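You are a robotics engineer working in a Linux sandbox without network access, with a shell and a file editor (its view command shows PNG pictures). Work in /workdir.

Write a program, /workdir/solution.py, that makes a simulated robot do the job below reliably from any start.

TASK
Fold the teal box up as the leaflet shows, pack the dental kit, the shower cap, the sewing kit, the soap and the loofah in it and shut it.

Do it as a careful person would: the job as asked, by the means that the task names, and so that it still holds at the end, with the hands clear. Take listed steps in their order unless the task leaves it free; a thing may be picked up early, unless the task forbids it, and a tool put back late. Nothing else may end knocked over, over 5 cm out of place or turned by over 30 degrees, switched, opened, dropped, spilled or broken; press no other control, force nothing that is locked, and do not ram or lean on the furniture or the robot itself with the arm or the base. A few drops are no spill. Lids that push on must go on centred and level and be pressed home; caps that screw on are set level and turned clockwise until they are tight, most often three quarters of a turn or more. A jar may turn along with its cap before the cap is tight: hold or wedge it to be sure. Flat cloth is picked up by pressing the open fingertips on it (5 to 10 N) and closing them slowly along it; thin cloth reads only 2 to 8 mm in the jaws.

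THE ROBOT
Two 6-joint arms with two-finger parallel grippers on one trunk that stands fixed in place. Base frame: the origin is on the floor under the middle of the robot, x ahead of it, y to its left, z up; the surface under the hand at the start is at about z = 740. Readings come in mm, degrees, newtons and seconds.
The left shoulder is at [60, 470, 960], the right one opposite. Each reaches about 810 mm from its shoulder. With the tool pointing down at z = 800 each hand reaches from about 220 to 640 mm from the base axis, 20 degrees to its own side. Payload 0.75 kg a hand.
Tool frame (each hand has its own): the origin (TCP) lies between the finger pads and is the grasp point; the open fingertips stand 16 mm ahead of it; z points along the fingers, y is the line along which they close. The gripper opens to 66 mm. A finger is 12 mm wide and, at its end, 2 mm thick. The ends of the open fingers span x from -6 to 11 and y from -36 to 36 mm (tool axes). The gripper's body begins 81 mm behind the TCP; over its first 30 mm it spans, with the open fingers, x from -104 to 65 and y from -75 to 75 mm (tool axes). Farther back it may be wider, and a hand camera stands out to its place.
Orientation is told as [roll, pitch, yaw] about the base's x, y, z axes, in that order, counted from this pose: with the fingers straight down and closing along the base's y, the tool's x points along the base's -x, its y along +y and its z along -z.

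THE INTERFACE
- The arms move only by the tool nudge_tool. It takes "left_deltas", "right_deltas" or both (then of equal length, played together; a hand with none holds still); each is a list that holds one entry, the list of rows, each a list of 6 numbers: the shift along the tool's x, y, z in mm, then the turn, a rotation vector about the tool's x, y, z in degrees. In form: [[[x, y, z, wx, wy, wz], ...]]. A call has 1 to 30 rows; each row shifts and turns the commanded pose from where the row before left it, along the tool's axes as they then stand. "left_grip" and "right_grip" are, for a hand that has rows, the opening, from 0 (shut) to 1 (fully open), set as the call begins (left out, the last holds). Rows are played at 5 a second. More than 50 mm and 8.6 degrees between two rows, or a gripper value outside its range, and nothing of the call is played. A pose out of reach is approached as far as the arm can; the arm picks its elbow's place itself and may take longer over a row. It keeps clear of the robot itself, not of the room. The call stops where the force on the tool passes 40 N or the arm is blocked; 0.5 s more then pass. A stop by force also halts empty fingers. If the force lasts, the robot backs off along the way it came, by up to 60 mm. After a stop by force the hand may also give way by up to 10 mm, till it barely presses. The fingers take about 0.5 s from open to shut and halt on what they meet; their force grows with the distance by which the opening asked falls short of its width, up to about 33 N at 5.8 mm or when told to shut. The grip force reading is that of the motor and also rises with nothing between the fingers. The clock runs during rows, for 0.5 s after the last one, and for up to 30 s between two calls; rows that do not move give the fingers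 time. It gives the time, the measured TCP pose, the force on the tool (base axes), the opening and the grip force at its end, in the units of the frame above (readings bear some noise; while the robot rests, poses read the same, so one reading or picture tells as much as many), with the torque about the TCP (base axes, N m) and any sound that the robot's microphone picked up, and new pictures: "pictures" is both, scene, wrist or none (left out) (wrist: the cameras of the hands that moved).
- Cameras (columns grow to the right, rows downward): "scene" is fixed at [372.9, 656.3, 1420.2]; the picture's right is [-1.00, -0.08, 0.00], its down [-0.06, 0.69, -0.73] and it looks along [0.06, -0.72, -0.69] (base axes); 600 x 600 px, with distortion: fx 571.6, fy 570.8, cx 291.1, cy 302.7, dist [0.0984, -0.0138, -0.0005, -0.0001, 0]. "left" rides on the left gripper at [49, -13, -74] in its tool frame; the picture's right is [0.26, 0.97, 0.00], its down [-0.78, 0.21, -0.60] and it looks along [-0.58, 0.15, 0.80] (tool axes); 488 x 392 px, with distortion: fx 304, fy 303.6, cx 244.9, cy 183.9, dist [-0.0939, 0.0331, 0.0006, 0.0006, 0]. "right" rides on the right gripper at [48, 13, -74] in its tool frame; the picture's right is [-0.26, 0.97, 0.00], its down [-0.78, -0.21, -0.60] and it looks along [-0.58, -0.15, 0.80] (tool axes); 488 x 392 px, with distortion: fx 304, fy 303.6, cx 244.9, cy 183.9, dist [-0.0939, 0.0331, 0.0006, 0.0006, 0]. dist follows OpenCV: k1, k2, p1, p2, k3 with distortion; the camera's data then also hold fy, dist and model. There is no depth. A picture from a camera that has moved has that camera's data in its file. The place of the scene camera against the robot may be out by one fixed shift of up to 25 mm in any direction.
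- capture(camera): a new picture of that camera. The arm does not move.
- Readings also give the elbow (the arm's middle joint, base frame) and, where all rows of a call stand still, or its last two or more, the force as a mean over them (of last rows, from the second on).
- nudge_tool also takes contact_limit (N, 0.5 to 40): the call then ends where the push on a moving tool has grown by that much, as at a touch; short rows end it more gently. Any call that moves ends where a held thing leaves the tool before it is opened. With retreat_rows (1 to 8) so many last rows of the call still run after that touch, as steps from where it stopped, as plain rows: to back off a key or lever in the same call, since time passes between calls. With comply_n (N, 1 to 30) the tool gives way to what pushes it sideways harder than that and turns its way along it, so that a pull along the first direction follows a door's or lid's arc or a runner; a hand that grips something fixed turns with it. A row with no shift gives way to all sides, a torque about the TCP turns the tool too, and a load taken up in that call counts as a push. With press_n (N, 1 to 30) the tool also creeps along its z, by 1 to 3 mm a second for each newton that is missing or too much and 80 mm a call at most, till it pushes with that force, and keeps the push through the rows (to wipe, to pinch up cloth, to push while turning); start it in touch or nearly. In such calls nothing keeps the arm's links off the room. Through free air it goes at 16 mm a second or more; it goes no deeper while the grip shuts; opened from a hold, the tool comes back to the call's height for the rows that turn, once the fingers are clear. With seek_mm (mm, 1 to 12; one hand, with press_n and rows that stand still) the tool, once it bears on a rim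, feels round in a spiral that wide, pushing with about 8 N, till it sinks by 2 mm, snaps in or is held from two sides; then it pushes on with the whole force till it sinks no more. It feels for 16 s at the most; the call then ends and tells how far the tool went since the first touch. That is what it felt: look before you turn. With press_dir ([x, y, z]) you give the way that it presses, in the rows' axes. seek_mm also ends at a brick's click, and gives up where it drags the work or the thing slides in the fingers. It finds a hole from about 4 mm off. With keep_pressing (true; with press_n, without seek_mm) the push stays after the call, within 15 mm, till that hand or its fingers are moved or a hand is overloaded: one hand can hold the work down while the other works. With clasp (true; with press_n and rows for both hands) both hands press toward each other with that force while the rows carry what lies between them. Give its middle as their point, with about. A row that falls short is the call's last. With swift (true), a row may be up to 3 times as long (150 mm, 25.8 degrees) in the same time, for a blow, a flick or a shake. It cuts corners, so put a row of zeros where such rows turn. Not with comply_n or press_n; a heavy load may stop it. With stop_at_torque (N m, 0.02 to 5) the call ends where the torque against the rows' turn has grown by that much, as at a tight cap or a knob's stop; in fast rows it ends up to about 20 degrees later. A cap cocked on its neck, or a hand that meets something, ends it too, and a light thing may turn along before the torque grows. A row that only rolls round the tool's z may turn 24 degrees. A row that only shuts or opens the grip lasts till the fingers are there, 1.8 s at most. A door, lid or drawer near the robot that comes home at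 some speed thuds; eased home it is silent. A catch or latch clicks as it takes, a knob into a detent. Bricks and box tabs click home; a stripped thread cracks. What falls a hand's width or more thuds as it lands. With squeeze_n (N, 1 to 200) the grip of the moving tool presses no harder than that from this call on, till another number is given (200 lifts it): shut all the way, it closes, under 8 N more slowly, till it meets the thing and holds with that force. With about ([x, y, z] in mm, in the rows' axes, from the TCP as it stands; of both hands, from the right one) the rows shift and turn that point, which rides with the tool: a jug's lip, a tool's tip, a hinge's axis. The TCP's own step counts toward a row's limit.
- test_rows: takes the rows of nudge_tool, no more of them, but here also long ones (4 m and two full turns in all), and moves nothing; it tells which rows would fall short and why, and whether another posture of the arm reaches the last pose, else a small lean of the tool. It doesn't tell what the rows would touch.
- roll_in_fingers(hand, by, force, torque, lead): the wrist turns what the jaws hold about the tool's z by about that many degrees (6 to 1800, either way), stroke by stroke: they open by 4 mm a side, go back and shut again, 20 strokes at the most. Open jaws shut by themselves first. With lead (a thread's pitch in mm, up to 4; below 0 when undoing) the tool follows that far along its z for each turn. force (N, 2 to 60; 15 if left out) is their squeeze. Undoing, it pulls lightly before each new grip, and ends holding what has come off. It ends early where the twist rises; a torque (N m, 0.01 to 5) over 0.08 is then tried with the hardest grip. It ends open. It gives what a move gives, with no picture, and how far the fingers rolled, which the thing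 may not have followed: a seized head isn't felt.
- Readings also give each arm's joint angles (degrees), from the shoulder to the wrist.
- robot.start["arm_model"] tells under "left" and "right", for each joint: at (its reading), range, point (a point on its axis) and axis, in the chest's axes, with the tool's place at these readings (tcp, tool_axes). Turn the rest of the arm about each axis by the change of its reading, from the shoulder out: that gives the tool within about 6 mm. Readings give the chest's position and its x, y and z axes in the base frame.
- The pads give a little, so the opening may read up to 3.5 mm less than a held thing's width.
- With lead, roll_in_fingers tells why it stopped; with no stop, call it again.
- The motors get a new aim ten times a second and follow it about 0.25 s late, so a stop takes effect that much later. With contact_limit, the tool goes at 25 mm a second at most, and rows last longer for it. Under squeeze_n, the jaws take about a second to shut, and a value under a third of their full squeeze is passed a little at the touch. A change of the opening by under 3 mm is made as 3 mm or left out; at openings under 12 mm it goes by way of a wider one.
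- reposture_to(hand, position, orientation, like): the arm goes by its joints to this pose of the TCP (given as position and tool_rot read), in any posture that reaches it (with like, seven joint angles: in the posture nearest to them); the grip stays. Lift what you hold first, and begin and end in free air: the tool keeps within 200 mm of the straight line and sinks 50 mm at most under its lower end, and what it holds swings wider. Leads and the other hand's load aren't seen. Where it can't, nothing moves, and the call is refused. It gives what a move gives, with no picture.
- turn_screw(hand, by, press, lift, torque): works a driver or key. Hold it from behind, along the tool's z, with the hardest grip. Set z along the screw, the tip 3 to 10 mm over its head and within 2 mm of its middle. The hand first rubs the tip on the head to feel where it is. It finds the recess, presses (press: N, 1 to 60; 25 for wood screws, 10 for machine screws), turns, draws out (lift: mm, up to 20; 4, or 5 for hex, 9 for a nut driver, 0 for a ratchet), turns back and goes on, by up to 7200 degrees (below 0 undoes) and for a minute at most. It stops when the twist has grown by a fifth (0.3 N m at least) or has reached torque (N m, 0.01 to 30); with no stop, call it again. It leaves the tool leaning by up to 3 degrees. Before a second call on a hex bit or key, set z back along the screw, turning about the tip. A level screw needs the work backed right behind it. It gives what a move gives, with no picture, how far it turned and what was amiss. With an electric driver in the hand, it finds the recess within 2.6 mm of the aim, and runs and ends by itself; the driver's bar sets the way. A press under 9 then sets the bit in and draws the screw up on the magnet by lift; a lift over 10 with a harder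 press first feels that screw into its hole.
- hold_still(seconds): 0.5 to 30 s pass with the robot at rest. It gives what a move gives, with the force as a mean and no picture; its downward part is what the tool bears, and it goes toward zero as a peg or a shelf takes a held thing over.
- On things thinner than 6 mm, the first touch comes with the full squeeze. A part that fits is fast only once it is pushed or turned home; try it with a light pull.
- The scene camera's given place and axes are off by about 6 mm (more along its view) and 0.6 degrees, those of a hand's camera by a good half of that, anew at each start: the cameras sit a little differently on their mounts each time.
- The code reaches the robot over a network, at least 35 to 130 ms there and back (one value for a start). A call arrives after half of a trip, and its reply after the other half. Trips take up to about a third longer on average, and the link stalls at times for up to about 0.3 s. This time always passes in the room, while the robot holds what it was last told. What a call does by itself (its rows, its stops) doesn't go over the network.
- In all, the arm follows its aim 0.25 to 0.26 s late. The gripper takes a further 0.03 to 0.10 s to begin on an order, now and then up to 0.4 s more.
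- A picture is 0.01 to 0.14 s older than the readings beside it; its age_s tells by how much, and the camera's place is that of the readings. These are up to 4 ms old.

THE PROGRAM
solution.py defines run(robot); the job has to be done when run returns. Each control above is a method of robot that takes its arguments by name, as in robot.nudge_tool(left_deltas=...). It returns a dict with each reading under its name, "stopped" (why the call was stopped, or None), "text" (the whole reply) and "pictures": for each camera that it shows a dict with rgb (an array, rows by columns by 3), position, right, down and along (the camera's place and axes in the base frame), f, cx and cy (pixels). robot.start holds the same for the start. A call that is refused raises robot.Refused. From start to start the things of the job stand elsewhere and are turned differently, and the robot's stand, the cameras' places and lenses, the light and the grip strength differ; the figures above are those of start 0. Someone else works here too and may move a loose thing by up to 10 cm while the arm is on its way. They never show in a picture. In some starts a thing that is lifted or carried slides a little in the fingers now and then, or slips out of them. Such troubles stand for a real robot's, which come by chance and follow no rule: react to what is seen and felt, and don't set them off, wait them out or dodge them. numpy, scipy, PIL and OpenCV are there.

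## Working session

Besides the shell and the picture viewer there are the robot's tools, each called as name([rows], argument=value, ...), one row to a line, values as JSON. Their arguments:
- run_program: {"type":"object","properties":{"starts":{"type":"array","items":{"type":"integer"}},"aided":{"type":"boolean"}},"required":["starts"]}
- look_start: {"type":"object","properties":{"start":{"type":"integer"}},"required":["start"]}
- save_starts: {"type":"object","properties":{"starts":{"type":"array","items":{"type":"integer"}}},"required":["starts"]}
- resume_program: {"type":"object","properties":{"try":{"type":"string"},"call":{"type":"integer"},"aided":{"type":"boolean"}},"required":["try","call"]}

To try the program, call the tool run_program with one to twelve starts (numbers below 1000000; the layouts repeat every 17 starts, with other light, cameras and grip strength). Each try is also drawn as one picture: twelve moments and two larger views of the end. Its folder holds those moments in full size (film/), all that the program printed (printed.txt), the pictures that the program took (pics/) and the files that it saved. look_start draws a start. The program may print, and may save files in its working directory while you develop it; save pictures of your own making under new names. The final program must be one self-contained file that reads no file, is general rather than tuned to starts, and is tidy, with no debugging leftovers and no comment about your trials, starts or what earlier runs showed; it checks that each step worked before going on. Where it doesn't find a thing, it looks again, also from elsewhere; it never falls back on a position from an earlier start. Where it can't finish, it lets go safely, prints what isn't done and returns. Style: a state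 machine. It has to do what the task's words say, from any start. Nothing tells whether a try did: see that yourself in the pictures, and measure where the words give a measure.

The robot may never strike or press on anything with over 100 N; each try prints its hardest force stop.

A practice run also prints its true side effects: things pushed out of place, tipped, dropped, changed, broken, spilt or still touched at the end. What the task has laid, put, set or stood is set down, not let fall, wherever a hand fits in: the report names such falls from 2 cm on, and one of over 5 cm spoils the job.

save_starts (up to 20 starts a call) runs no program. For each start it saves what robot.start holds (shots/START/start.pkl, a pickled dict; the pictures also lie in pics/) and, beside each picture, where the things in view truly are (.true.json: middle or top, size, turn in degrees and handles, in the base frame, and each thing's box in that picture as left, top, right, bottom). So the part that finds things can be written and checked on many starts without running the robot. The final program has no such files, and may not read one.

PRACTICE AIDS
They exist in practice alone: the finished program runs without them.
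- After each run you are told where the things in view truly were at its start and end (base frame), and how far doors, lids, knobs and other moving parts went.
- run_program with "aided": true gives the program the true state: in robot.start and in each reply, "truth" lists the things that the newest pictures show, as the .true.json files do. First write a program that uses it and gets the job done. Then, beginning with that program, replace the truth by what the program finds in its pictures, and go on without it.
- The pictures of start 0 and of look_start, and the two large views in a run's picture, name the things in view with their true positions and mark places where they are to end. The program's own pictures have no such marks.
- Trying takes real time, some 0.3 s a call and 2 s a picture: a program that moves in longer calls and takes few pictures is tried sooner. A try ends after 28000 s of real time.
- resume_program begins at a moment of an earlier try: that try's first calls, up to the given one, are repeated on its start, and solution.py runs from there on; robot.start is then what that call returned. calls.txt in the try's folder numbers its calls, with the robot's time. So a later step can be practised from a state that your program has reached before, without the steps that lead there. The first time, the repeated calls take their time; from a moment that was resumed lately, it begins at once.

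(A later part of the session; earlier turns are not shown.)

```bash
cd /workdir && cat src/p3_vision.py src/p4_motion.py
```

```text
# ------------------------------------------------------------------ seeing

class View:
    """A picture freed of its lens's distortion."""

    def __init__(self, camera, picture, arm=None):
        self.camera = camera
        self.K = np.array([[picture['f'], 0, picture['cx']], [0, picture.get('fy', picture['f']), picture['cy']], [0, 0, 1.]])
        rgb = cv2.undistort(np.ascontiguousarray(picture['rgb']), self.K, np.array(picture.get('dist', np.zeros(5)), float))
        self.rgb = cv2.GaussianBlur(rgb.astype(np.float32), (0, 0), .7)
        self.given = rigid(picture['position'], np.column_stack([picture[k] for k in ('right', 'down', 'along')]))
        if arm:
            self.q, self.mount = arm.q, inv(arm.reported) @ self.given
        self.maps = {}

    def pose(self, errors):
        """Where the camera truly is, given the errors of its mount (6) and of its arm's joints (6)."""
        if self.camera == 'scene':
            return self.given @ twist(errors)
        return fk(self.camera, self.q + errors[6:]) @ self.mount @ twist(errors)

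    def project(self, pose, points):
        p = (points - pose[:3, 3]) @ (pose[:3, :3] @ self.K.T)
        return p[..., :2] / np.maximum(p[..., 2:], 1e-3)

    def painted(self, paint):
        """How strongly each pixel shows the paint, and its verdict: 1 this paint, -1 another, 0 too dark to tell."""
        if paint not in self.maps:
            hue, saturation, value = cv2.split(cv2.cvtColor(self.rgb, cv2.COLOR_RGB2HSV))
            warm = self.rgb[..., 0] - self.rgb[..., 2]
            coloured = saturation * value > .25 * value + 5
            if paint is None:
                strength, mine = -value, (value < 110) & (warm > .22 * value + 2)
            else:
                strength = self.rgb @ np.float32(cosd(paint.hue - np.array([0, 120, 240])) * 2 / 3)
                mine = (abs(wrap(hue - paint.hue)) < paint.slack) & (saturation * value > paint.saturation * value + 4)
            other = (value > 110) | (warm > .2 * value + 2) | coloured
            self.maps[paint] = strength, np.where(mine, 1, -1. * other).astype(np.float32)
        return self.maps[paint]

    def edges(self, paint, pose, points, out, search):
        """The paint's borders near these silhouette points: which have one, where it is, and its normal."""
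        strength, verdict = self.painted(paint)
        at = self.project(pose, points)
        normal = self.project(pose, points + .1 * out) - at
        normal /= norm(normal)[:, None] + 1e-9
        steps = np.arange(-search - 3, search + 3.1, .5)
        n = np.flatnonzero(((at > 0) & (at < verdict.shape[::-1])).all(1))
        x, y = np.moveaxis(at[n, None] + steps[:, None] * normal[n, None], -1, 0)
        s, v = map_coordinates(strength, [y, x], order=1), map_coordinates(verdict, [y, x], order=0)
        fall = s[:, 4:-8] - s[:, 8:-4]
        good = (v[:, :-12] > 0) & (v[:, 12:] < 0) & (fall > 6)
        good[:, 1:-1] &= (fall[:, 1:-1] >= fall[:, :-2]) & (fall[:, 1:-1] >= fall[:, 2:])
        good[:, [0, -1]] = False
        k = np.where(good, fall / (1 + abs(steps[6:-6]) / search), 0).argmax(1)
        found = np.flatnonzero(k)
        n, k = n[found], k[found]
        a, b, c = (fall[found, k + i] for i in (-1, 0, 1))
        offset = steps[k + 6] + .25 * (a - c) / (a - 2 * b + c - 1e-6)
        return n, at[n] + offset[:, None] * normal[n], normal[n]


class Sight:
    """Finds things in views, and the errors of the cameras' places along with them."""
    MOUNT, JOINTS, STAND = [4, 4, 7, .4, .4, .4], [1.5, .5, .5, 2, 2, 2], [15, 15, 15, .7, .7, .7]
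    PRIOR = {'left': np.r_[MOUNT, JOINTS], 'right': np.r_[MOUNT, JOINTS], 'scene': np.array(STAND)}

    def __init__(self):
        self.errors = {camera: 0. * prior for camera, prior in self.PRIOR.items()}

    def pose(self, view):
        return view.pose(self.errors[view.camera])

    def match(self, paint, views, samples, state, radius, turn, step):
        """Tries places around a state; samples(eye) gives points that should show the paint and points that should not."""
        best = None
        for step in (step, step / 3):
            size = max(norm(np.concatenate(samples(state, self.pose(views[0])[:3, 3]))[:, :2] - state[:2]).mean(), step)
            turns = np.linspace(-turn, turn, 2 * int(np.ceil(np.radians(turn) * size / step)) + 1)
            shifts = np.c_[grid(*[np.arange(-(radius // step), radius // step + 1) * step] * 2, [0])]
            score = np.zeros((len(turns), len(shifts)), np.float32)
            for view in views:
                pose = self.pose(view)
                blur = .4 * step * view.K[0, 0] / max(norm(state[:3] - pose[:3, 3]), 250)
                verdict = cv2.GaussianBlur(view.painted(paint)[1], (0, 0), blur)
                P = pose[:3, :3] @ view.K.T
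                moved = np.float32((shifts + state[:3] - pose[:3, 3]) @ P)
                for sign, points in zip((1, -1), samples(state, pose[:3, 3])):
                    points = points[::1 + len(points) // 60] - state[:3]
                    for i, turned in enumerate(np.float32(apply(rot('z', turns), points) @ P)):
                        x, y, z = (moved[:, None, k] + turned[:, k] for k in range(3))
                        z = np.maximum(z, 1e-3)
                        score[i] += sign * cv2.remap(verdict, x / z, y / z, cv2.INTER_NEAREST).mean(1)
            i, j = np.unravel_index(score.argmax(), score.shape)
            state, best = state.copy(), score[i, j]
            state[:2] += shifts[j, :2]
            state[3] += turns[i]
            radius, turn = step, min(turn, np.degrees(step / size))
        return state, best

    def find(self, shape, views, state, radius, turn, step):
        """The rough place of a shape within this radius and turn of a state, and how well it matches."""
        def samples(s, eye):
            frames = shape.frames(s)
            n, out = shape.silhouette(frames, eye)
            points = shape.rim_points(frames)[n]
            return points - .8 * step * out, points + .8 * step * out
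        return self.match(shape.paint, views, samples, state, radius, turn, step)

    def find_leaflet(self, views, state, radius, turn):
        face = [apply(LEAFLET_FACE, np.c_[p, np.zeros(len(p))]) for p in (LEAFLET_INK, LEAFLET_PAPER)]
        return self.match(LEAFLET_PAINT, views, lambda s, eye: [apply(stand(s), p) for p in face], state, radius, turn, 9)

    def fit(self, shape, views, state, modes, searches, calibrate=False):
        """Fits a shape's silhouettes to the pictures, changing its state along the given modes.

        Gives the state, the share of each mode's uncertainty that remains, and the number of rim points that agree.
        """
        cameras = list(self.errors) if calibrate else []
        z = np.concatenate([np.zeros(len(modes))] + [self.errors[c] / self.PRIOR[c] for c in cameras])
        cuts = np.cumsum([len(modes)] + [len(self.errors[c]) for c in cameras])

        def model(z):
            parts = np.split(z, cuts)
            errors = {**self.errors, **{c: e * self.PRIOR[c] for c, e in zip(cameras, parts[1:])}}
            frames = shape.frames(state + parts[0] @ modes)
            return frames, shape.rim_points(frames), [view.pose(errors[view.camera]) for view in views], errors

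        def misses(z):
            _, points, poses, _ = model(z)
            return np.concatenate([((view.project(pose, points[n]) - at) * normal).sum(1)
                                   for view, pose, (n, at, normal) in zip(views, poses, seen)])

        for search in searches:
            frames, points, poses, _ = model(z)
            seen = []
            for view, pose in zip(views, poses):
                n, out = shape.silhouette(frames, pose[:3, 3])
                found, at, normal = view.edges(shape.paint, pose, points[n], out, search)
                seen.append((n[found], at, normal))
            r = misses(z)
            J = np.column_stack([(misses(z + dz) - r) / .01 for dz in .01 * np.eye(len(z))])
            step = 0 * z
            for _ in range(6):
                weight = .3 / (1 + ((r + J @ step) / max(search / 4, .7)) ** 2) / max(search / 4, 1)
                H = J.T @ (weight[:, None] * J) + np.eye(len(z))
                step = -np.linalg.solve(H, J.T @ (weight * r) + z)
            z = z + step
        self.errors = model(z)[3]
        return state + z[:len(modes)] @ modes, np.sqrt(np.diag(inv(H)))[:len(modes)], int((abs(r + J @ step) < 1.5).sum())

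    def follow(self, shape, views, state, radius, turn):
        """Where a shape is now: near its last place, unless it fits clearly better elsewhere within the radius."""
        step = min(14, shape.outlines[0].max() / 3)
        fits = [self.fit(shape, views, guess, shape.modes(x=8, y=8, yaw=4), (24, 16, 10, 6, 4, 3))
                for guess in (state, self.find(shape, views, state, radius, turn, step)[0])]
        near, far = self.agreement(shape, views, [f[0] for f in fits])
        return fits[int(far > near + max(.03 * abs(near), 2))]

    def agreement(self, shape, views, states):
        """For each state, the pixels of the shape's paint that it covers, less those of other colours."""
        scores = np.zeros(len(states))
        for view in views:
            pose, verdict = self.pose(view), view.painted(shape.paint)[1][2::6, 2::6]
            y, x = np.nonzero(verdict)
            rays = np.c_[6 * x + 2, 6 * y + 2, np.ones(len(x))] @ (pose[:3, :3] @ inv(view.K)).T
            scores += [verdict[y, x] @ shape.covers(shape.frames(s), pose[:3, 3], rays) for s in states]
        return scores
# ------------------------------------------------------------------ moving

MID = (0, 0, TIP)
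NO_LOAD = (0, 0, 0, *MID)


class Arm:
    """Turns wanted true tool poses and pushes into commands for soft joints with friction."""
    FRICTION = np.array([.17, .71, .48, .2, .23, .19])
    SAG = np.array([0, -.16, -.07, -.3, -.5, 0])
    STIFFNESS = np.radians([90, 255, 250, 45, 70, 20]) * 1000

    def __init__(self, name, reading):
        self.name = name
        self.offsets = np.zeros(6)
        self.opening = OPEN
        self.read(reading)
        self.restart()
        self.command = self.setpoint(self.aim, self.load)

    def read(self, reading):
        turn = Rotation.from_euler('xyz', reading[self.name + '_tool_rot'], degrees=True).as_matrix()
        self.reported = rigid(reading[self.name + '_position'], turn) @ DOWN
        self.q = ik(self.name, self.reported)
        self.width = reading[self.name + '_gripper_width']

    def restart(self):
        """After a stop the robot goes on from where it is."""
        self.command, self.sure = self.reported, False
        self.aim = self.pose()
        self.bias = np.zeros(3)
        self.way = np.zeros(6)
        self.load = np.array(NO_LOAD, float)
        self.last = self.q.copy()

    def pose(self):
        return fk(self.name, self.q + self.offsets)

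    def error(self):
        return self.pose()[:3, 3] - self.aim[:3, 3]

    def trim(self):
        """Makes up for the error that the tool has in free air."""
        self.bias = self.bias - np.clip(self.error(), -6, 6)

    def setpoint(self, M, load):
        """The command that brings the tool to M while it pushes with a load (force, point in the tool frame)."""
        q = ik(self.name, shift(*self.bias) @ M)
        waist, elbow, fore, wrist, tool = links(self.name, q)
        points = np.array([F[:3, 3] for F in (waist, waist, elbow, fore, fore, fore)])
        axes = np.array([F[:3, k] for F, k in ((waist, 2), (waist, 1), (waist, 1), (fore, 2), (fore, 1), (tool, 2))])
        masses = ((points[0] + points[2]) / 2, .8, 2), ((points[2] + points[3]) / 2, .7, 3), (points[3] + M[:3, :3] @ [-6, 0, 80], .8, 6)
        weight = sum(kg * np.cross(at - points, [0, 0, -9.81e-3]) * (np.arange(6) < n)[:, None] for at, kg, n in masses)
        give = np.cross(axes, apply(M, load[3:]) - points) @ load[:3] / self.STIFFNESS
        q -= self.offsets
        moved = abs(q - self.last) > .06
        self.way = np.where(moved, np.sign(q - self.last), self.way)
        self.last = np.where(moved, q, self.last)
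        return fk(self.name, q + give + self.SAG * (weight * axes).sum(1) + self.FRICTION * self.way)

    def commands(self, path, load):
        """Commands along a path, over which the load changes evenly to the given one."""
        begin = self.load
        self.load = begin if load is None else np.array(load, float)
        out = [self.command]
        for i, M in enumerate(path):
            out += line(out[-1], self.setpoint(M, begin + (self.load - begin) * (i + 1) / len(path)), 49, 8.5)
        self.aim = path[-1]
        return out[1:]


def route(hand, A, B, room, wanted=22):
    """Rows from A to B that keep room(poses) at the wanted mm, or at what the ends have; None if there are none."""
    rng = np.random.default_rng(0)
    t = np.linspace(0, 1, 25)[:, None]
    lifts = np.array([0, 40, 90, 150, 220])[:, None] * np.linspace(0, 1, 7)
    up, down = ik(hand, shift(z=lifts) @ A), ik(hand, shift(z=lifts[:, ::-1]) @ B)
    swerves = np.r_[np.zeros((1, 6)), rng.normal(size=(40, 6)) * [16, 12, 12, 20, 15, 30] * rng.uniform(.3, 1.3, (40, 1))]
    tries = np.array([np.r_[u[:-1], u[-1] + t * (d[0] - u[-1]) + np.sin(np.pi * t) * s, d[1:]] for u, d in zip(up, down) for s in swerves])
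    poses = fk(hand, tries)
    turn = np.degrees(np.arccos(np.clip((np.einsum('...ij,...ij', poses[:, 1:, :3, :3], poses[:, :-1, :3, :3]) - 1) / 2, -1, 1)))
    rows = np.cumsum(np.c_[np.zeros(len(tries)), np.maximum(norm(np.diff(poses[..., :3, 3], axis=1)) / 42, turn / 7.6) + 1e-6], 1)
    first, last = room(np.array([A, B]))
    need = np.minimum(wanted, np.minimum(first + 3 * rows, last + 3 * (rows[:, -1:] - rows)) - 2)
    for batch in np.split(np.argsort(rows[:, -1]), [2, 12, 50]):
        for k in batch[(room(poses[batch]) >= need[batch]).all(1)][:1]:
            at = np.linspace(0, rows[k, -1], int(rows[k, -1]) + 2)[1:]
            return list(fk(hand, np.column_stack([np.interp(at, rows[k], q) for q in tries[k].T])))


class Hands:
    """Both arms, with the cameras."""

    def __init__(self, robot):
        self.robot = robot
        self.arm = {h: Arm(h, robot.start) for h in HANDS}
        self.cargo = {h: np.zeros((0, 4)) for h in HANDS}
        self.clicks = 0
        self.take(robot.start)
        self.mount = {v.camera: v.mount for v in self.views if v.camera in HANDS}

    def take(self, reply):
        self.clicks += reply['text'].count('click')
        if 'left_position' in reply:
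            self.readings = reply
            for arm in self.arm.values():
                arm.read(reply)
        self.views = [View(c, p, self.arm.get(c)) for c, p in (reply.get('pictures') or {}).items()]
        return reply

    def capture(self, *cameras):
        views = []
        for camera in cameras:
            self.take(self.robot.capture(camera=camera))
            views += self.views
        return views

    def settle(self, hand):
        """Rows are relative, and stops change the robot's command; in free air a move by the joints sets it anew."""
        arm = self.arm[hand]
        if arm.sure and norm(arm.error()) < 5:
            return
        turn = Rotation.from_matrix((arm.command @ DOWN)[:3, :3]).as_euler('xyz', degrees=True)
        with contextlib.suppress(self.robot.Refused):
            self.take(self.robot.reposture_to(hand=hand, position=arm.command[:3, 3].tolist(), orientation=turn.tolist(),
                                              like=self.readings[hand + '_joint angles']))
            arm.sure = True

    def move(self, paths, loads={}, grips={}, **options):
        """Plays a path for each given hand; raises Blocked where the robot stops."""
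        commands = {h: self.arm[h].commands(path, loads.get(h)) for h, path in paths.items()}
        n = max(map(len, commands.values()))
        for i in range(0, n, 30):
            args = {k: v for k, v in options.items() if v is not None}
            for h, c in commands.items():
                arm = self.arm[h]
                c = [arm.command] + (c + c[-1:] * (n - len(c)))[i:i + 30]
                args[h + '_deltas'] = [[untwist(inv(A) @ B).tolist() for A, B in zip(c, c[1:])]]
                arm.command = c[-1]
                if grips.get(h) is not None:
                    args[h + '_grip'] = grips[h] / OPEN
                    arm.opening = grips[h]
            reply = self.take(self.robot.nudge_tool(**args))
            if reply['stopped'] or 'out of reach' in reply['text']:
                for h in paths:
                    if reply['stopped'] or h + ' hand out of reach' in reply['text']:
                        self.arm[h].restart()
                raise Blocked(reply['stopped'] or 'out of reach')
        return reply

    def go(self, hand, *goals, mm=25., deg=6., least=1, load=None, grip=None, **options):
        """Takes one hand through some poses in straight lines."""
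        path = [self.arm[hand].aim]
        for goal in goals:
            path += line(path[-1], goal, mm, deg, least)
        return self.move({hand: path[1:]}, {hand: load}, {hand: grip}, **options)

    def stay(self, hand, rows, **options):
        return self.go(hand, self.arm[hand].aim, least=rows, **options)

    def room(self, hand, poses, blocks, other=None, opening=OPEN):
        """How far (mm) a hand at these poses keeps from its limits, the blocks and the other arm."""
        balls = arm_balls(hand, poses, np.r_[hand_balls(opening), self.cargo[hand]])
        room = np.minimum(reach(hand, poses) + 8, gap(balls, blocks + [TABLE_TOP]))
        if other is not None:
            room = np.minimum(room, apart(arm_balls(hand, poses), arm_balls(OTHER[hand], other)) - 6)
        return room

    def rest(self, hand, blocks):
        """A pose on the hand's own side, out of the other's way."""
        x, y, z, spin = grid((270, 330, 400), (260, 340, 420, 500), (930, 1000), range(0, 360, 30)).T
        poses = shift(x, y * np.sign(SHOULDER[hand][1]), z) @ rot('z', spin) @ DOWN
        return poses[np.argmax(np.minimum(self.room(hand, poses, blocks), 40) + y / 30 - self.effort(hand, poses) / 4)]

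    def travel(self, goals, blocks, grips={}):
        """Takes one hand or both through free air to their goals, by way of their rests if need be."""
        if self.cross(goals, blocks, grips):
            return
        for h in goals:
            self.cross({h: self.rest(h, blocks)}, blocks, {})
        if not self.cross(goals, blocks, grips):
            raise Failed('no free way for the ' + ' and '.join(goals) + ' hand')

    def cross(self, goals, blocks, grips):
        """Moves the hands together if they can, else in turn; tells whether there was a way."""
        now = {h: self.arm[h].aim for h in HANDS}
        opening = {h: max(self.arm[h].opening, grips.get(h, 0)) for h in HANDS}

        def way(h, other):
            if other is None or apart(arm_balls(h, goals[h]), arm_balls(OTHER[h], other)) > 8:
                return route(h, now[h], goals[h], lambda poses: self.room(h, poses, blocks, other, opening[h]))

        def plans():
            if len(goals) == 2:
                paths = {h: way(h, None) for h in HANDS}
                if all(paths.values()):
                    n = max(map(len, paths.values()))
                    balls = [arm_balls(h, np.array(p + p[-1:] * (n - len(p)))) for h, p in paths.items()]
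                    room = apart(*balls)
                    if room.min() >= min(35, room[0] - 1, room[-1] - 1):
                        yield [paths]
                for h, g in OTHER.items():
                    yield [{h: way(h, now[g])}, {g: way(g, goals[h])}]
            else:
                yield [{h: way(h, now[OTHER[h]]) for h in goals}]

        for plan in plans():
            if all(all(paths.values()) for paths in plan):
                for h in goals:
                    self.arm[h].bias = np.zeros(3)
                for paths in plan:
                    self.move({h: p + p[-1:] for h, p in paths.items()}, dict.fromkeys(paths, NO_LOAD), grips)
                    for h in paths:
                        self.settle(h)
                return True
        return False

    def outlooks(self, hand, target, distances):
        """Tool poses from which the hand's camera looks down at a point."""
        heading, lean, spin, distance = grid(range(0, 360, 45), (8, 25, 42), range(0, 360, 30), distances).T
        M = rot('z', heading) @ rot('y', lean) @ rot('z', spin) @ DOWN
        camera = M @ self.mount[hand]
        M[:, :3, 3] = target - camera[:, :3, 3] - distance[:, None] * camera[:, :3, 2]
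        return M[camera[:, 2, 2] < -.55]

    def effort(self, hand, poses):
        """About how many rows it takes to get to these poses."""
        arm = self.arm[hand]
        return (abs(ik(hand, poses) - ik(hand, arm.aim)) / [5, 5, 6, 9, 8, 8]).max(-1)
```

```bash
cd /workdir && cat src/p5_strokes.py src/p7_pack.py
```

```text
# ------------------------------------------------------------------ the folds
# A stroke is given in the frame of a crease: u across it and out, v along it, w up.

OUTER, INNER = (0, OPEN / 2, TIP), (0, -OPEN / 2 - 1, TIP)
ACROSS = rigid((0, 0, 0), [[0, 1, 0], [1, 0, 0], [0, 0, -1]])
ROLL = 16

# The hand goes through the poses while its point pushes with the force; then it does what the duty names.
Move = namedtuple('Move', 'poses force point grip mm rows duty')


def move(*poses, force=(0, 0, 0), point=OUTER, grip=None, mm=6, rows=1, duty=None):
    return Move(poses, np.array(force, float), np.array(point, float), grip, mm, rows, duty)


def pad(u, v, w, lean=0, roll=0, yaw=0, point=OUTER):
    """The tool pose that has this point of a finger at u, v, w, with the jaws across the crease."""
    return shift(u, v, w) @ rot('z', yaw) @ rot('x', roll) @ rot('y', lean) @ ACROSS @ shift(*-np.array(point, float))


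def at_rest(angle):
    """The angle to which a crease springs back from this one."""
    return .585 * angle - 4.5


def corner(s):
    """The corner of the fingertip that has got under the card."""
    return 6 * s, OPEN / 2, TIP - 12 * sind(ROLL)


def on_edge(u, w, lean, s):
    return pad(u, 12.5 * s, w, lean, -ROLL * s, 10 * s, corner(s))


def on_face(r, angle, s, lean=7):
    lean, roll = np.interp(angle, (105, 165), (lean, max(25, lean + 8))), np.interp(angle, (105, 165), (ROLL, 10))
    return pad(r * cosd(angle) + 1.5 * sind(angle), 6 * s, 1.5 + r * sind(angle) - 1.5 * cosd(angle), lean, -roll * s)


def get_under(length, s, push, lean=7):
    """One corner of a fingertip lifts the card's edge by friction, and the other walks in under it."""
    first, u, w = (-6 * s, OPEN / 2, TIP), length - push / 4, 12 * sind(ROLL)

    def at(u, w, roll, yaw=-10):
        return pad(u, 0, w, lean, roll * s, yaw * s, first)

    return [move(at(length + 12, 45, 3), grip=OPEN),
            move(at(length + 8, 12, 3), mm=9, duty='aim'),
            move(at(length + 7, 0, 3), mm=4),
            move(force=(0, 0, -6), point=first, rows=2, duty='feel'),
            move(at(length + 7, 2, 3), at(length + 1, -.5, 3), point=first, mm=2),
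            move(at(u, 0, 3), force=(-push, 0, -4), point=first, mm=2, rows=3, duty='edge'),
            move(at(u, w / 2, -ROLL / 2), force=(-push, 0, -3), point=first, duty='stay low'),
            move(at(u, w, -ROLL), force=(-push, 0, -3), point=first, duty='stay low'),
            move(at(u, w, -ROLL, 0), on_edge(u, w + 1, lean, s), force=(-push, 0, 0), point=corner(s), mm=25, duty='rise')]


def lift(length, start, s, push, lean):
    """Raises a panel by its edge from where it rests to 55 degrees."""
    def at(angle, out=0):
        return on_edge((length - 2) * cosd(angle) + 1.5 * sind(angle) + out, length * sind(angle), lean + min(8, angle / 1.5), s)

    first = np.degrees(5 / length)
    if start < first:
        moves = get_under(length, s, push, lean)
    else:
        below = max(min(start, 55) - 2 * first, first / 2)
        moves = [move(shift(z=55) @ at(below, 12), grip=OPEN), move(at(below, 12), mm=12)]
    angles = [a for a in (2 * first, 3.2 * first, 25, 35, 45, 55) if a > min(start, 54)]
    return moves + [move(*map(at, angles), force=(-.8 * push, 0, 0), point=corner(s), mm=length / 13)]


def bend(length, r, start, top, press, s, lean):
    """Folds a short panel over to the top angle, so that it springs back to about upright."""
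    moves = lift(length, start, s, 10, lean)
    for angles, force in (((78,), (-5, 0, -1)), ((95, 115), (-6, 0, -3)), ((130, 145), (-4, 0, -6)), ((160, 176), (-1, 0, -press))):
        if angles[0] < top:
            moves.append(move(*[on_face(r, min(a, top), s, lean) for a in angles], force=force))
    last = moves[-1]
    back = [on_face(r, a, s, lean) for a in (150, 125, 100, 80, 60) if at_rest(top) - 30 < a < top]
    return moves + [move(force=last.force, rows=10, duty='gauge'), move(*back, mm=10), move(shift(z=60) @ back[-1], mm=25)]


def twist_ear(start, turn, tilt):
    """Pinches an ear by its upper edge and twists it far round; u, v, w are those of its upright hinge."""
    def at(angle, w=38):
        return rot('z', angle * turn) @ pad(0, 40 * turn, w, roll=tilt * turn, point=MID)

    start = np.clip(start + 15, -20, 80)
    return [move(at(start, 85), grip=60 if start < 60 else 36),
            move(at(start, 62), mm=9, duty='aim'),
            move(at(start), mm=9),
            move(grip=0, rows=3, duty='pinched'),
            move(*map(at, np.linspace(start, 168, 12)[1:]), mm=25),
            move(rows=8, duty='pinched'),
            move(*map(at, np.linspace(168, 90, 6)[1:]), mm=25),
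            move(grip=30, rows=2),
            move(at(90, 95), mm=25)]


def raise_front(bent, s):
    """Breaks the crease at the top of the front wall, then raises the wall."""
    def at(u, w, lean):
        return pad(u, 6 * s, w, lean, -8 * s)

    if bent:
        moves = [move(at(80, 75, 10), grip=OPEN), move(at(80, 30, 10), at(66, 12, 20), mm=10)]
    else:
        moves = get_under(107.7, s, 7) + [
            move(on_edge(105, 12, 10, s), on_edge(102, 24, 15, s), on_edge(96, 36, 15, s), force=(-5, 0, 0), point=corner(s), mm=5),
            move(on_edge(84, 40, 8, s), on_edge(74, 38, 5, s), force=(-7, 0, -2), point=corner(s), mm=5),
            move(at(55, 38, 0), at(34, 36, 0), force=(-6, 0, -2), mm=5),
            move(at(64, 30, 10), at(64, 12, 20), mm=8)]
    return moves + [move(at(58, 4, 22), force=(-5, 0, -1), mm=5),
                    move(at(54, 8, 22), at(52, 15, 22), force=(-7, 0, 3), mm=5),
                    move(at(46, 25, 20), at(36, 33, 15), force=(-6, 0, 2), mm=5),
                    move(at(20, 38, 8), at(6, 40, 5), force=(-6, 0, 0), mm=5),
                    move(at(30, 40, 0), at(55, 45, 0), mm=14),
                    move(at(60, 120, 0), mm=25)]


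def roll_over(front, rolled, roll):
    """Rolls the inner wall over the ears, pinches it against the front wall and leans its tabs into the slots."""
    def on(front, turn, out=0):
        a = front + turn
        u, w = 51.1 * cosd(front) + 44 * cosd(a) + 2 * sind(a), 1.5 + 51.1 * sind(front) + 44 * sind(a) - 2 * cosd(a)
        return pad(u + out, 0, w, 15, roll, point=INNER)

    def astride(opening, w, lean=0):
        return pad(1.5 - opening / 2, 0, w, lean, roll, point=MID)

    if rolled:
        moves = [move(astride(38, 85), grip=OPEN), move(astride(38, 24), mm=10), move(grip=38, rows=2)]
    else:
        moves = [move(shift(z=45) @ on(front - 15, 60, 5), grip=OPEN),
                 move(on(front - 15, 60, 5), mm=12, duty='aim'),
                 move(on(45, 60), on(62, 63), on(78, 69), on(87, 76), force=(-1.5, 0, -1), point=INNER),
                 move(on(88, 85), force=(-1, 0, -3), point=INNER, mm=3),
                 move(astride(36, 48, 15), grip=54, force=(-1, 0, -4), point=MID, rows=2),
                 move(astride(42, 42, 8), grip=42, force=(-4, 0, -4), point=MID, rows=3),
                 move(astride(38, 24), grip=38, force=(-5, 0, -4), point=MID, mm=4)]
    return moves + [move(astride(34, 6), force=(-3, 0, -4), point=MID, mm=4),
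                    move(astride(24, 6), grip=27, force=(0, 0, -3), point=MID, rows=4),
                    move(astride(10, 6), grip=12, force=(0, 0, -2), point=MID, rows=4),
                    move(grip=0, rows=3),
                    move(astride(10, 6, 6), rows=4),
                    move(astride(10, 6, -10), rows=8),
                    move(rows=2, duty='gripped'),
                    move(grip=30, rows=2),
                    move(astride(10, 20), astride(10, 80), mm=20)]


def press_home(v, roll):
    """Presses the top of the front wall down until its tabs click."""
    def at(w):
        return pad(-4.5, v, w + 2 * abs(sind(roll)), 0, roll, 90, MID)

    return ([move(at(85), grip=0), move(at(65), mm=10), move(at(55), mm=4)] +
            [move(force=(0, 0, -n), point=MID, rows=4) for n in (12, 22)] + [move(at(65), mm=5), move(at(110), mm=25)])


def tip_up(start, lean, roll):
    """Bends the crease of the back wall, which is held flat, by pushing the tray over by its front wall."""
    def at(angle, out=0):
        return shift(*apply(rot('y', angle), (-175 - out, 0, 35))) @ pad(0, 0, 1.5, -np.interp(angle, (0, 90), (40, lean)), roll, point=MID)

    def push(*angles, force=8, **options):
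        return move(*map(at, angles), force=apply(rot('y', angles[-1]), (force, 0, 0)), point=MID, **options)

    moves = [move(shift(z=60) @ at(start, 16), grip=0), move(at(start, 16), mm=12, duty='aim'), move(at(start), mm=4), push(start, rows=3)]
    moves += [push(a - 10, a, mm=11) for a in (15, 35, 55, 75, 92) if a > start + 10]
    return moves + [push(93, rows=8), push(85, 75, 65, force=6, mm=14), push(55, 45, force=4, mm=12),
                    move(at(45, 12), mm=4), move(shift(z=50) @ at(45, 30), mm=25)]


def shut_lid(back, lid, roll):
    """Draws the lid over by its far corner, squeezes the flap in behind the front wall and presses the lid home."""
    def on(back, lid, inset, lean=0, opening=OPEN):
        a = back + lid
        u = 51.1 * cosd(back) + (163.1 - inset) * cosd(a) + 1.5 * sind(a)
        w = 1.5 + 51.1 * sind(back) + (163.1 - inset) * sind(a) - 1.5 * cosd(a)
        return pad(u, 0, w, lean, roll, point=(0, opening / 2 + 1, TIP))

    def hook(back, lid):
        return shift(z=-22) @ on(back, lid, 0) if back + lid < 90 else on(back, lid, 24)

    swing = [(b, l) for b, l in ((55, 3), (65, 7), (75, 10), (85, 12), (90, 22), (90, 34), (90, 46), (90, 58)) if b + l > back + lid]
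    start = shift(10) @ hook(back, lid)
    return [move(shift(z=80) @ start, grip=OPEN),
            move(start, mm=15),
            move(*[hook(*k) for k in swing], force=(-1, 0, -.5), mm=16),
            move(on(90, 60, 50, 12), force=(0, 0, -1.5)),
            move(on(90, 64, 50, 0, 58), grip=58, force=(-3, 0, -1.5), rows=4),
            move(on(90, 66, 50, -7, 48), grip=48, force=(-5, 0, -1.5), rows=4),
            move(on(90, 72, 50, -13, 48), on(90, 79, 50, -20, 48), force=(-5, 0, -2), mm=4),
            move(on(90, 82, 48, 0), grip=OPEN, force=(0, 0, -2), duty='release'),
            move(on(90, 90, 44, 0), force=(0, 0, -4), mm=4),
            move(force=(0, 0, -14), rows=5),
            move(shift(z=8) @ on(90, 90, 44), mm=4),
            move(shift(z=90) @ on(90, 90, 44), mm=25)]
# ------------------------------------------------------------------ packing

LONG_SLOTS = np.array([(0., 58)])
SHORT_SLOTS = grid((-42, 42), (17, -38))
PICK_PLAY, PUT_PLAY = 18, 7
FLOOR = (np.array([0, 2., 0]), np.array([99., 79, 0]))

Item = namedtuple('Item', 'shape state')
Transfer = namedtuple('Transfer', 'hand grip width goal')


def item_grips(shape):
    """Poses that take an item by two of its sides, in its own frame, with the width between the jaws and a cost."""
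    options = [(axis, roll, flip) for axis in (0, 1) if shape.size[axis] < OPEN - 8 for roll in range(-48, 49, 12) for flip in (0, 180)]
    axis, roll, flip = np.array(options).T
    height = np.maximum(shape.size[2] / 2, 3 + 8 * cosd(roll) + 6 * abs(sind(roll)))
    poses = rot('z', 90 * axis) @ shift(z=height) @ rot('x', roll) @ ACROSS @ shift(z=8 - TIP) @ rot('z', flip)
    return poses, shape.size[axis], abs(roll) / 8 + np.maximum(shape.size[axis] - 48, 0) / 4


def outline_points(shape):
    return shape.rim[shape.rim[:, 2] == 0][::2] + [0, 0, shape.size[2] / 2]


def in_box(item, box):
    """Whether an item lies on the floor of the box."""
    points = apply(inv(stand(box)) @ stand(item.state), outline_points(item.shape))
    return (abs(points - FLOOR[0])[:, :2] < FLOOR[1][:2] + 4).all()


def straddles(room, hand, poses, opening, blocks):
    """The room (mm) for a hand that comes straight down to these poses among the blocks."""
    margin = room.free(hand, poses, opening, False)
    for z in (0, 20, 45):
        ok = margin >= ENOUGH
        raised = shift(z=z) @ poses[ok]
        margin[ok] = np.minimum(margin[ok], np.minimum(reach(hand, raised), 11 + 2 * gap(placed(hand_balls(opening), raised), blocks)))
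    return margin


def berths(item, box, packed):
    """Free places for an item on the floor of the box, each with a cost."""
    slots = LONG_SLOTS if item.shape.size[0] > 100 else SHORT_SLOTS
    offsets = grid(range(-12, 13, 4), range(-12, 13, 6), range(0, 360, 90))
    if len(slots) == 1:
        offsets = grid((-10, 0, 10), (*range(-120, -100, 5), -8, -4, 0, 4), (0, 180))
    x, y, yaw = np.concatenate([offsets + [*slot, 0] for slot in slots]).T
    places = stand(box) @ shift(x, y, 3) @ rot('z', yaw)
    points = apply(places, outline_points(item.shape))
    walls = (FLOOR[1][:2] - abs(apply(inv(stand(box)), points) - FLOOR[0])[..., :2]).min((1, 2))
    clear = np.minimum(walls, gap((points, 0), packed))
    cost = np.tile(norm(offsets[:, :2]), len(slots)) / 2 + 8 * (yaw % 180 > 0) - np.minimum(clear, 8) - y / 40
    return places[clear >= 4], cost[clear >= 4]


def ratings(room, shape, blocks, places, play):
    """How well each hand, with each grip, gets at an item at each of the places."""
    grips, widths, costs = item_grips(shape)
    margins = np.array([[straddles(room, hand, places @ grip, min(OPEN, width + play), blocks) for grip, width in zip(grips, widths)]
                        for hand in HANDS])
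    return np.where(margins >= ENOUGH, np.minimum(margins, 20) - costs[:, None] / 2, -np.inf)


def transfer(room, item, blocks, goals, costs, stopovers):
    """The best way to take an item to one of the goals or, failing that, to a stopover from which it can be done."""
    pick = ratings(room, item.shape, blocks, stand(item.state)[None], PICK_PLAY)
    put = ratings(room, item.shape, blocks, goals, PUT_PLAY) - costs
    score = pick + put
    if not np.isfinite(score).any():
        goals, there = stopovers, ratings(room, item.shape, blocks, stopovers, PICK_PLAY)
        onward = (there + put.max(-1, keepdims=True, initial=-np.inf)).max((0, 1))
        score = pick + there + onward - norm(goals[:, :2, 3] - item.state[:2]) / 60
    if np.isfinite(score).any():
        h, k, n = np.unravel_index(score.argmax(), score.shape)
        grips, widths, _ = item_grips(item.shape)
        return Transfer(HANDS[h], grips[k], widths[k], goals[n])
```

```bash
cd /workdir && cat src/p6_plan.py
```

```text
# ------------------------------------------------------------------ planning

SIDES = ['right', 'left']
EARS = [f'{side}_{end}_ear' for end in ('front', 'back') for side in SIDES]
LID_PARTS = ['right_wing', 'left_wing', 'flap']
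STAGES = [SIDES, EARS, ['front'], ['inner'], ['tabs'], ['back'], LID_PARTS]
WALL_TOP = 54.1
ENOUGH, AMPLE = 12, 20

Stroke = namedtuple('Stroke', 'frame moves flip cost')
Plan = namedtuple('Plan', 'score margin hand stroke hold')


def poses_of(stroke):
    return stroke.frame @ np.array([M for m in stroke.moves for M in m.poses]) @ rot('z', stroke.flip)


def pressing(spots, tilts):
    """Poses in which the shut fingers stand on these spots, with the spot and the tilt of each."""
    turns = np.r_[grid([0], [0], range(0, 360, 90)), grid(range(0, 360, 45), tilts, range(0, 360, 90))]
    heading, tilt, spin = np.tile(turns, (len(spots), 1)).T
    spots = np.repeat(spots, len(turns), 0)
    return shift(*spots.T) @ shift(z=5 * sind(tilt)) @ rot('z', heading) @ rot('y', tilt) @ rot('z', spin) @ shift(z=TIP) @ DOWN, spots, tilt


def slippery(poses):
    """Whether fingers that stand in these poses touch with their smooth flank instead of their pads."""
    return poses[..., 2, 0] < -.4


def places_of(rows):
    """The frames of footprints at rows of x, y and yaw."""
    return shift(rows[..., 0], rows[..., 1], TABLE) @ rot('z', rows[..., 2])


def wall_grips(state):
    """Poses that pinch a standing wall of the box, in the frame of its base, each with a cost."""
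    walls = [(side, 0, state[BOX.index(side)]) for side in SIDES if state[BOX.index(side)] > 65]
    if state[BOX.index('top')] > 80:
        walls.append(('front', -3.4, 90))
    level = BOX.state(unplaced(state), tilt=0)
    return [(BOX.crease(level, wall) @ rot('y', 90 - angle) @ pad(u, v, 30, roll=roll, point=MID) @ rot('z', flip),
             abs(v) / 25 + abs(roll) / 10 + 5 * (wall == 'front'))
            for wall, u, angle in walls for v, roll, flip in grid((-45, 0, 45), range(-45, 46, 15), (0, 180))]


class Step:
    """One fold of the box in this state: the strokes that make it, and where the other hand may hold the box down.

    All is given in the frame of the box's footprint.
    """

    def __init__(self, name, state):
        self.name = name
        self.before = BOX.state(unplaced(state), tilt=state[BOX.index('back')] * (name in LID_PARTS + ['back']))
        self.strokes, self.spots, self.press, self.tilts = [], None, 0, (20, 35, 50)
        self.swept, self.failures = [], []
        kind = ('side' if name in SIDES else 'ear' if name in EARS else 'lid_part' if name in LID_PARTS else name)
        self.after = BOX.state(self.before, **getattr(self, 'design_' + kind)())
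        self.states = [self.before, *self.swept, self.after]
        self.keys = np.array([P[np.linspace(0, len(P) - 1, 14).round().astype(int)] for P in map(poses_of, self.strokes)])
        self.cost = np.array([[s.cost] for s in self.strokes], float)
        self.pair = 99 + 0 * self.cost
        if self.press:
            self.choose_holds()

    def angle(self, part):
        return self.before[BOX.index(part)]

    def achieved(self, state):
        """Whether the box in this state shows the fold."""
        def angle(*parts):
            return sum(state[BOX.index(part)] for part in parts)

        if self.name in ('inner', 'tabs'):
            return angle('front') > 78 and angle('top', 'inner') > 160
        if self.name == 'shut':
            return angle('back', 'lid') > 174 and angle('flap') > 80
        least = {'front': 25, 'back': 30, 'flap': 45}.get(self.name, 80)
        return angle(self.name) > least and (self.name != 'front' or angle('top', 'inner') > 35)

    def add(self, frame, moves, cost=0):
        self.strokes += [Stroke(frame, moves, flip, cost) for flip in (0, 180)]

    def sweep(self, part, passed, failed):
        self.swept += [BOX.state(self.before, **{part: a}) for a in passed]
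        self.failures += [BOX.state(self.before, **{part: a}) for a in failed]

    def design_side(self):
        crease = BOX.crease(self.before, self.name)
        for v, s, lean in itertools.product((-58, 0, 58), (1, -1), (7, 22)):
            self.add(crease @ shift(y=v - 6 * s), bend(51.5, 42, self.angle(self.name), 166, 15, s, lean), abs(v) / 30 + lean / 5)
        self.spots, self.press = grid(range(-60, 61, 30), (-110, -60, -30, 0, 30, 60, 110), [3]), 22
        self.sweep(self.name, (45, 125, 165), range(0, 80, 12))
        return {self.name: 88, self.name + '_front_ear': -25, self.name + '_back_ear': -25}

    def design_ear(self):
        x, y = BOX.hinges[BOX.names.index(self.name)][:2, 3]
        turn = np.sign(x * y)
        for tilt in (0, 12):
            self.add(shift(x, y) @ rot('z', 0 if x > 0 else 180), twist_ear(self.angle(self.name), turn, tilt), tilt / 6)
        self.spots, self.press = grid((-75, -35, 0, 35, 75), (-178, -155, -115, -55, -20, 20, 55, 115, 160, 200), [3]), 15
        self.sweep(self.name, (30, 160), range(-40, 60, 15))
        return {self.name: 90}

    def design_front(self):
        bent = self.angle('top') + self.angle('inner') > 35
        for v, s in itertools.product((-20, 0, 20), (1, -1)):
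            self.add(BOX.crease(self.before, 'front') @ shift(y=v - 6 * s), raise_front(bent, s), abs(v) / 15)
        self.spots, self.press = grid(range(-60, 61, 20), (0, 20, 40, 55), [3]), 20
        self.swept = [BOX.state(self.before, front=85, top=48, inner=8)]
        self.failures = [BOX.state(self.before, front=f, top=t, inner=5) for f in (0, 20, 45) for t in (0, 25, 50) if f + t < 90]
        return dict(front=42, top=48, inner=8)

    def design_inner(self):
        rolled = self.angle('top') + self.angle('inner') > 135
        for v, roll in itertools.product((-20, 0, 20), (-10, 0, 10)):
            moves = roll_over(np.clip(self.angle('front'), 30, 55), rolled, roll)
            self.add(BOX.crease(self.before, 'front') @ shift(y=v), moves, abs(v) / 10 + abs(roll) / 4)
        self.spots, self.press = grid(range(-60, 61, 20), (20, 40, 55, 110, 170), [3]), 15
        self.swept = [BOX.state(self.before, front=85, top=80, inner=15)]
        self.failures = [BOX.state(self.before, front=f, top=t, inner=i) for f in (40, 60, 80) for t, i in ((48, 8), (50, 50), (70, 70))]
        return dict(front=90, top=82, inner=97)

    def design_tabs(self):
        for v, roll in itertools.product((-20, 0, 20), (-20, 0, 20)):
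            self.add(BOX.crease(self.before, 'front') @ shift(y=v), press_home(v, roll), abs(v) / 10 + abs(roll) / 4)
        self.failures = [BOX.state(self.before, front=f, top=50, inner=55) for f in (45, 60, 80)]
        return dict(front=90, top=90, inner=90)

    def design_back(self):
        def tipped(*angles):
            return [BOX.state(self.before, back=a, tilt=a) for a in angles]

        crease = BOX.crease(tipped(0)[0], 'back')
        for v, lean, roll in itertools.product((-35, 0, 35), (15, 40), (-25, 0, 25)):
            self.add(crease @ shift(y=v), tip_up(max(0, self.angle('back')), lean, roll), abs(v) / 20 + abs(roll) / 8 + lean / 20)
        self.spots, self.press, self.tilts = grid((-18, 0, 18), (108, 116), [3]), 20, (35, 50)
        self.swept, self.failures = tipped(25, 70, 92), tipped(0, 15, 30) + [BOX.state(self.before, back=45, tilt=0)]
        return dict(back=45, tilt=45)

    def design_lid_part(self):
        self.before[BOX.index('lid')] = 0
        top, offsets = (105, (-45, 0, 45)) if self.name == 'flap' else (172, (-20, 0, 20))
        for v, s, lean in itertools.product(offsets, (1, -1), (7, 22)):
            self.add(BOX.crease(self.before, self.name) @ shift(y=v), bend(43.3, 32, self.angle(self.name), top, 9, s, lean), abs(v) / 30 + lean / 5)
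        self.spots, self.press = grid(range(-60, 61, 30), (110, 160, 190, 220, 250, 275), [3]), 20
        self.sweep(self.name, (45, 90, top), range(0, int(at_rest(top)) - 10, 12))
        return {self.name: at_rest(top)}

    def design_shut(self):
        for v, roll in itertools.product((-45, 0, 45), (-20, -10, 0, 10, 20)):
            moves = shut_lid(self.angle('back'), self.angle('lid'), roll)
            self.add(BOX.crease(self.before, 'back') @ shift(y=v), moves, abs(v) / 30 + abs(roll) / 5)
        self.spots, self.press, self.tilts = grid(range(-90, 91, 30), [-84], [WALL_TOP]), 15, (35, 50)
        self.swept = [BOX.state(self.before, back=90, lid=a) for a in (0, 30, 50, 64)]
        self.failures = [BOX.state(self.before, back=b, lid=a) for b in (47, 70, 88) for a in range(0, 85, 10)]
        return dict(back=90, lid=90, flap=90, right_wing=92, left_wing=92)

    def choose_holds(self):
        """Keeps the poses of the holding hand that are clear of the card and of the working hand."""
        holds, spots, tilt = pressing(self.spots, self.tilts)
        balls = hand_balls(0)
        card = [block for s in self.states[:-1] for block in BOX.blocks(s)]
        clear = gap(placed(balls[balls[:, 2] < 0], holds), card + [(shift(z=-500), TABLE_TOP[1])]) >= 3
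        holds, spots, tilt = holds[clear], spots[clear], tilt[clear]
        hull, radii = placed(HULL, holds)
        pair = np.array([np.min([apart(placed(HULL, M), (hull, radii)) for M in keys[::2]], 0) for keys in self.keys])
        offside = np.array([abs(apply(inv(s.frame), spots)[:, 1]) for s in self.strokes]) * (self.name not in EARS + ['shut'])
        pair[offside > 90] = -99
        used = pair.max(0) >= ENOUGH
        self.holds, self.spots, self.pair = holds[used], spots[used], pair[:, used]
        self.cost = self.cost + (tilt / 7 + offside / 8 + 10 * slippery(holds))[:, used]


class Room:
    """The table with what stands on it; tells where the box may lie and how the hands can work on it."""

    def __init__(self, corners):
        self.table = cv2.convexHull(np.float32(corners[:, :2]).copy())[:, 0].astype(float)
        self.leaflet, self.board = [], []

    def inside(self, points):
        """How far points lie within the part of the table that is known."""
        along = np.roll(self.table, -1, 0) - self.table
        inward = along[:, ::-1] * [-1, 1] / norm(along)[:, None]
        return (points[..., :2] @ inward.T - (self.table * inward).sum(1)).min(-1)

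    def fits(self, state, places):
        """The room (mm) around the box in this state when its footprint is at these places."""
        rim = BOX.rim_points(BOX.frames(unplaced(state)))[::7]
        raised = rim[rim[:, 2] > 12]
        room = gap((apply(places, rim), 0), self.leaflet + self.board + [COLUMN])
        if len(raised):
            room = np.minimum(room, gap((apply(places, raised), 0), [DECK]))
        middle = (0, 200 if state[4] > 20 else 0, 0)
        return np.minimum(room, self.inside(apply(places, [middle])[..., 0, :]) - 30)

    def free(self, hand, poses, opening=OPEN, board=True):
        """The room left to a hand at work, which keeps off the board too unless it works there."""
        room = reach(hand, poses)
        near = room > 0
        balls = arm_balls(hand, poses[near], hand_balls(opening))
        room[near] = np.minimum(room[near], gap(balls, self.leaflet + self.board * board) + 4)
        return room

    def plan(self, step, place, least=ENOUGH, thorough=True):
        """The best way to do a step with the box at this place, if there is one."""
        keys, plans = place @ step.keys, []
        tips = apply(keys, [MID])[..., 0, :]
        footed = np.where(tips[..., 2] < TABLE + 12, self.inside(tips) + ENOUGH, 99).min(1)
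        for hand, other in OTHER.items():
            margin = np.minimum(np.minimum(self.free(hand, keys).min(1) * unbroken(hand, keys), footed)[:, None], step.pair)
            if step.press:
                margin[:, (margin.max(0) < least) | (self.inside(apply(place, step.spots)) < 10)] = -99
                used = margin.max(0) >= least
                margin[:, used] = np.minimum(margin[:, used], self.free(other, place @ step.holds[used], 0))
            score = np.where(margin < least, -np.inf, np.minimum(margin, 28) - step.cost)
            for k in np.argsort(-score, axis=None)[:30 if thorough else 1]:
                i, j = np.unravel_index(k, score.shape)
                if score[i, j] == -np.inf:
                    break
                hold, m = step.holds[j] if step.press else None, min(margin[i, j], 28)
                if step.press and thorough:
                    m = min(m, apart(arm_balls(hand, keys[i]), arm_balls(other, place @ hold)).min())
                if m >= least:
                    plans.append(Plan(m - step.cost[i, j], m, hand, step.strokes[i], hold))
        return max(plans, key=lambda p: p.score, default=None)

    def prospects(self, steps, state, turning):
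        """Places for the box, the best first: the first step can be done there, and as many of the others as may be."""
        here = state[[0, 1, 3]]
        rows = grid(range(180, 600, 16), range(-300, 420, 16), here[2] + np.arange(-120, 121, 10) * turning)
        rows = np.unique(rows[np.max([norm(rows[:, :2] - at[:2]) for at in SHOULDER.values()], 0) < 950], axis=0)
        clear = np.full(len(rows), 30.)
        for s in steps[0].states[::-1]:
            ok = clear >= ENOUGH
            clear[ok] = np.minimum(clear[ok], self.fits(s, places_of(rows[ok])))
        score = np.where(clear >= ENOUGH, clear / 3 - norm((rows - here) * [1, 1, 2]) / 25, -np.inf)
        ranked = []
        fitting = np.flatnonzero(clear >= ENOUGH)
        for k in np.random.default_rng(0).permutation(fitting)[:1500]:
            plan = self.plan(steps[0], places_of(rows[k]), AMPLE - 4, False)
            if plan:
                ranked.append((score[k] + 2 * plan.score, k))
            if len(ranked) == 120:
                break
        rated = []
        for value, k in sorted(ranked, reverse=True)[:60]:
            place = places_of(rows[k])
            if not self.plan(steps[0], place, AMPLE - 4):
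                continue
            for step in steps[1:]:
                plan = self.suits(step, place, AMPLE - 4, False)
                if not plan:
                    break
                value += 6 + plan.score / 3
            rated.append((value, k))
        return [rows[k] for _, k in sorted(rated, reverse=True)]

    def suits(self, step, place, least=ENOUGH, thorough=True):
        """Like plan, where the box also has room for the step."""
        if min(self.fits(s, place[None])[0] for s in step.states) >= least - 8:
            return self.plan(step, place, least, thorough)

    def ways(self, state, goal):
        """Rows of x, y and yaw along which the box can slide to a goal: straight, or by one corner."""
        here = state[[0, 1, 3]]
        rng = np.random.default_rng(0)
        least = min(6, self.fits(state, places_of(here[None]))[0] - 2)
        detours = rng.normal(size=(150, 3)) * [45, 45, .35 * (goal[2] - here[2])] * np.linspace(0, 1.5, 150)[:, None]
        for via in (here + goal) / 2 + detours:
            way = np.concatenate([np.linspace(a, b, int(norm((b - a) * [1, 1, 4]) / 15) + 2)[1:] for a, b in ((here, via), (via, goal))])
            if self.fits(state, places_of(way)).min() >= least:
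                yield np.r_[[here], way]

    def best_hand(self, paths, costs, opening, board=True):
        """The hand and the number of the path that it can follow best, if there is any."""
        margins = np.array([self.free(hand, paths, opening, board).min(1) * unbroken(hand, paths) for hand in HANDS])
        score = np.where(margins >= ENOUGH, np.minimum(margins, 28) - costs, -np.inf)
        h, k = np.unravel_index(score.argmax(), score.shape)
        return (HANDS[h], k) if score[h, k] > -np.inf else None

    def carry(self, state, goal, tilt):
        """A hand and its path that pinch a wall and bring the box to the goal, tilted so far about its back crease."""
        grips, costs = map(np.array, zip(*wall_grips(state)))
        sliding = BOX.state(state, tilt=max(tilt, state[4]))
        tilts = np.linspace(state[4], tilt, int(abs(tilt - state[4]) / 4) + 1)
        for way in itertools.islice(self.ways(sliding, goal), 6):
            rows = [(way[0], t) for t in tilts if tilt > state[4]] + [(row, sliding[4]) for row in way]
            rows += [(way[-1], t) for t in tilts if tilt < state[4]]
            bases = np.array([places_of(row) @ BOX.frames(BOX.state(unplaced(state), tilt=t))[0] for row, t in rows])
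            paths = bases @ grips[:, None]
            best = self.best_hand(paths[:, np.linspace(0, len(rows) - 1, 12).astype(int)], costs, 36)
            if best:
                return best[0], paths[best[1]]

    def slide(self, spots, way, blocks, gripping):
        """A hand and its path that set the shut fingers on one of the spots, clear of the blocks, and take them along a way."""
        poses, spots, tilt = pressing(spots, (15, 30, 42, 52))
        clear = np.min([gap(placed(hand_balls(0), shift(z=z) @ poses), blocks) for z in (0, 15, 30)], 0)
        usable = (clear > 3) & (gap(placed(hand_balls(0)[1:7], poses), [TABLE_TOP]) > 0) & ~(slippery(poses) & gripping)
        cost = tilt / 6 + norm(spots - spots.mean(0)) / 25 - np.minimum(clear, 18)
        paths = shift(*way.T) @ poses[usable, None]
        best = usable.any() and self.best_hand(paths[:, ::max(1, len(way) // 4)], cost[usable], 0, False)
        return (best[0], paths[best[1]]) if best else None

    def shove(self, board, heading, distance, blocks):
        """A hand and its path that push the board by its edge, in line with its middle."""
        slant = abs(np.array([cosd(heading - board[3]), sind(heading - board[3])]))
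        k = np.argmax(slant / BOARD.size[:2])
        if slant[k] < cosd(29):
            return None
        way = np.array([cosd(heading), sind(heading), 0])
        spot = board[:3] - way * (BOARD.size[k] / 2 + 16) / slant[k]
        return self.slide(spot[None], np.linspace(0, distance + 11 / slant[k], 9)[:, None] * way, blocks + BOARD.blocks(board), False)
```

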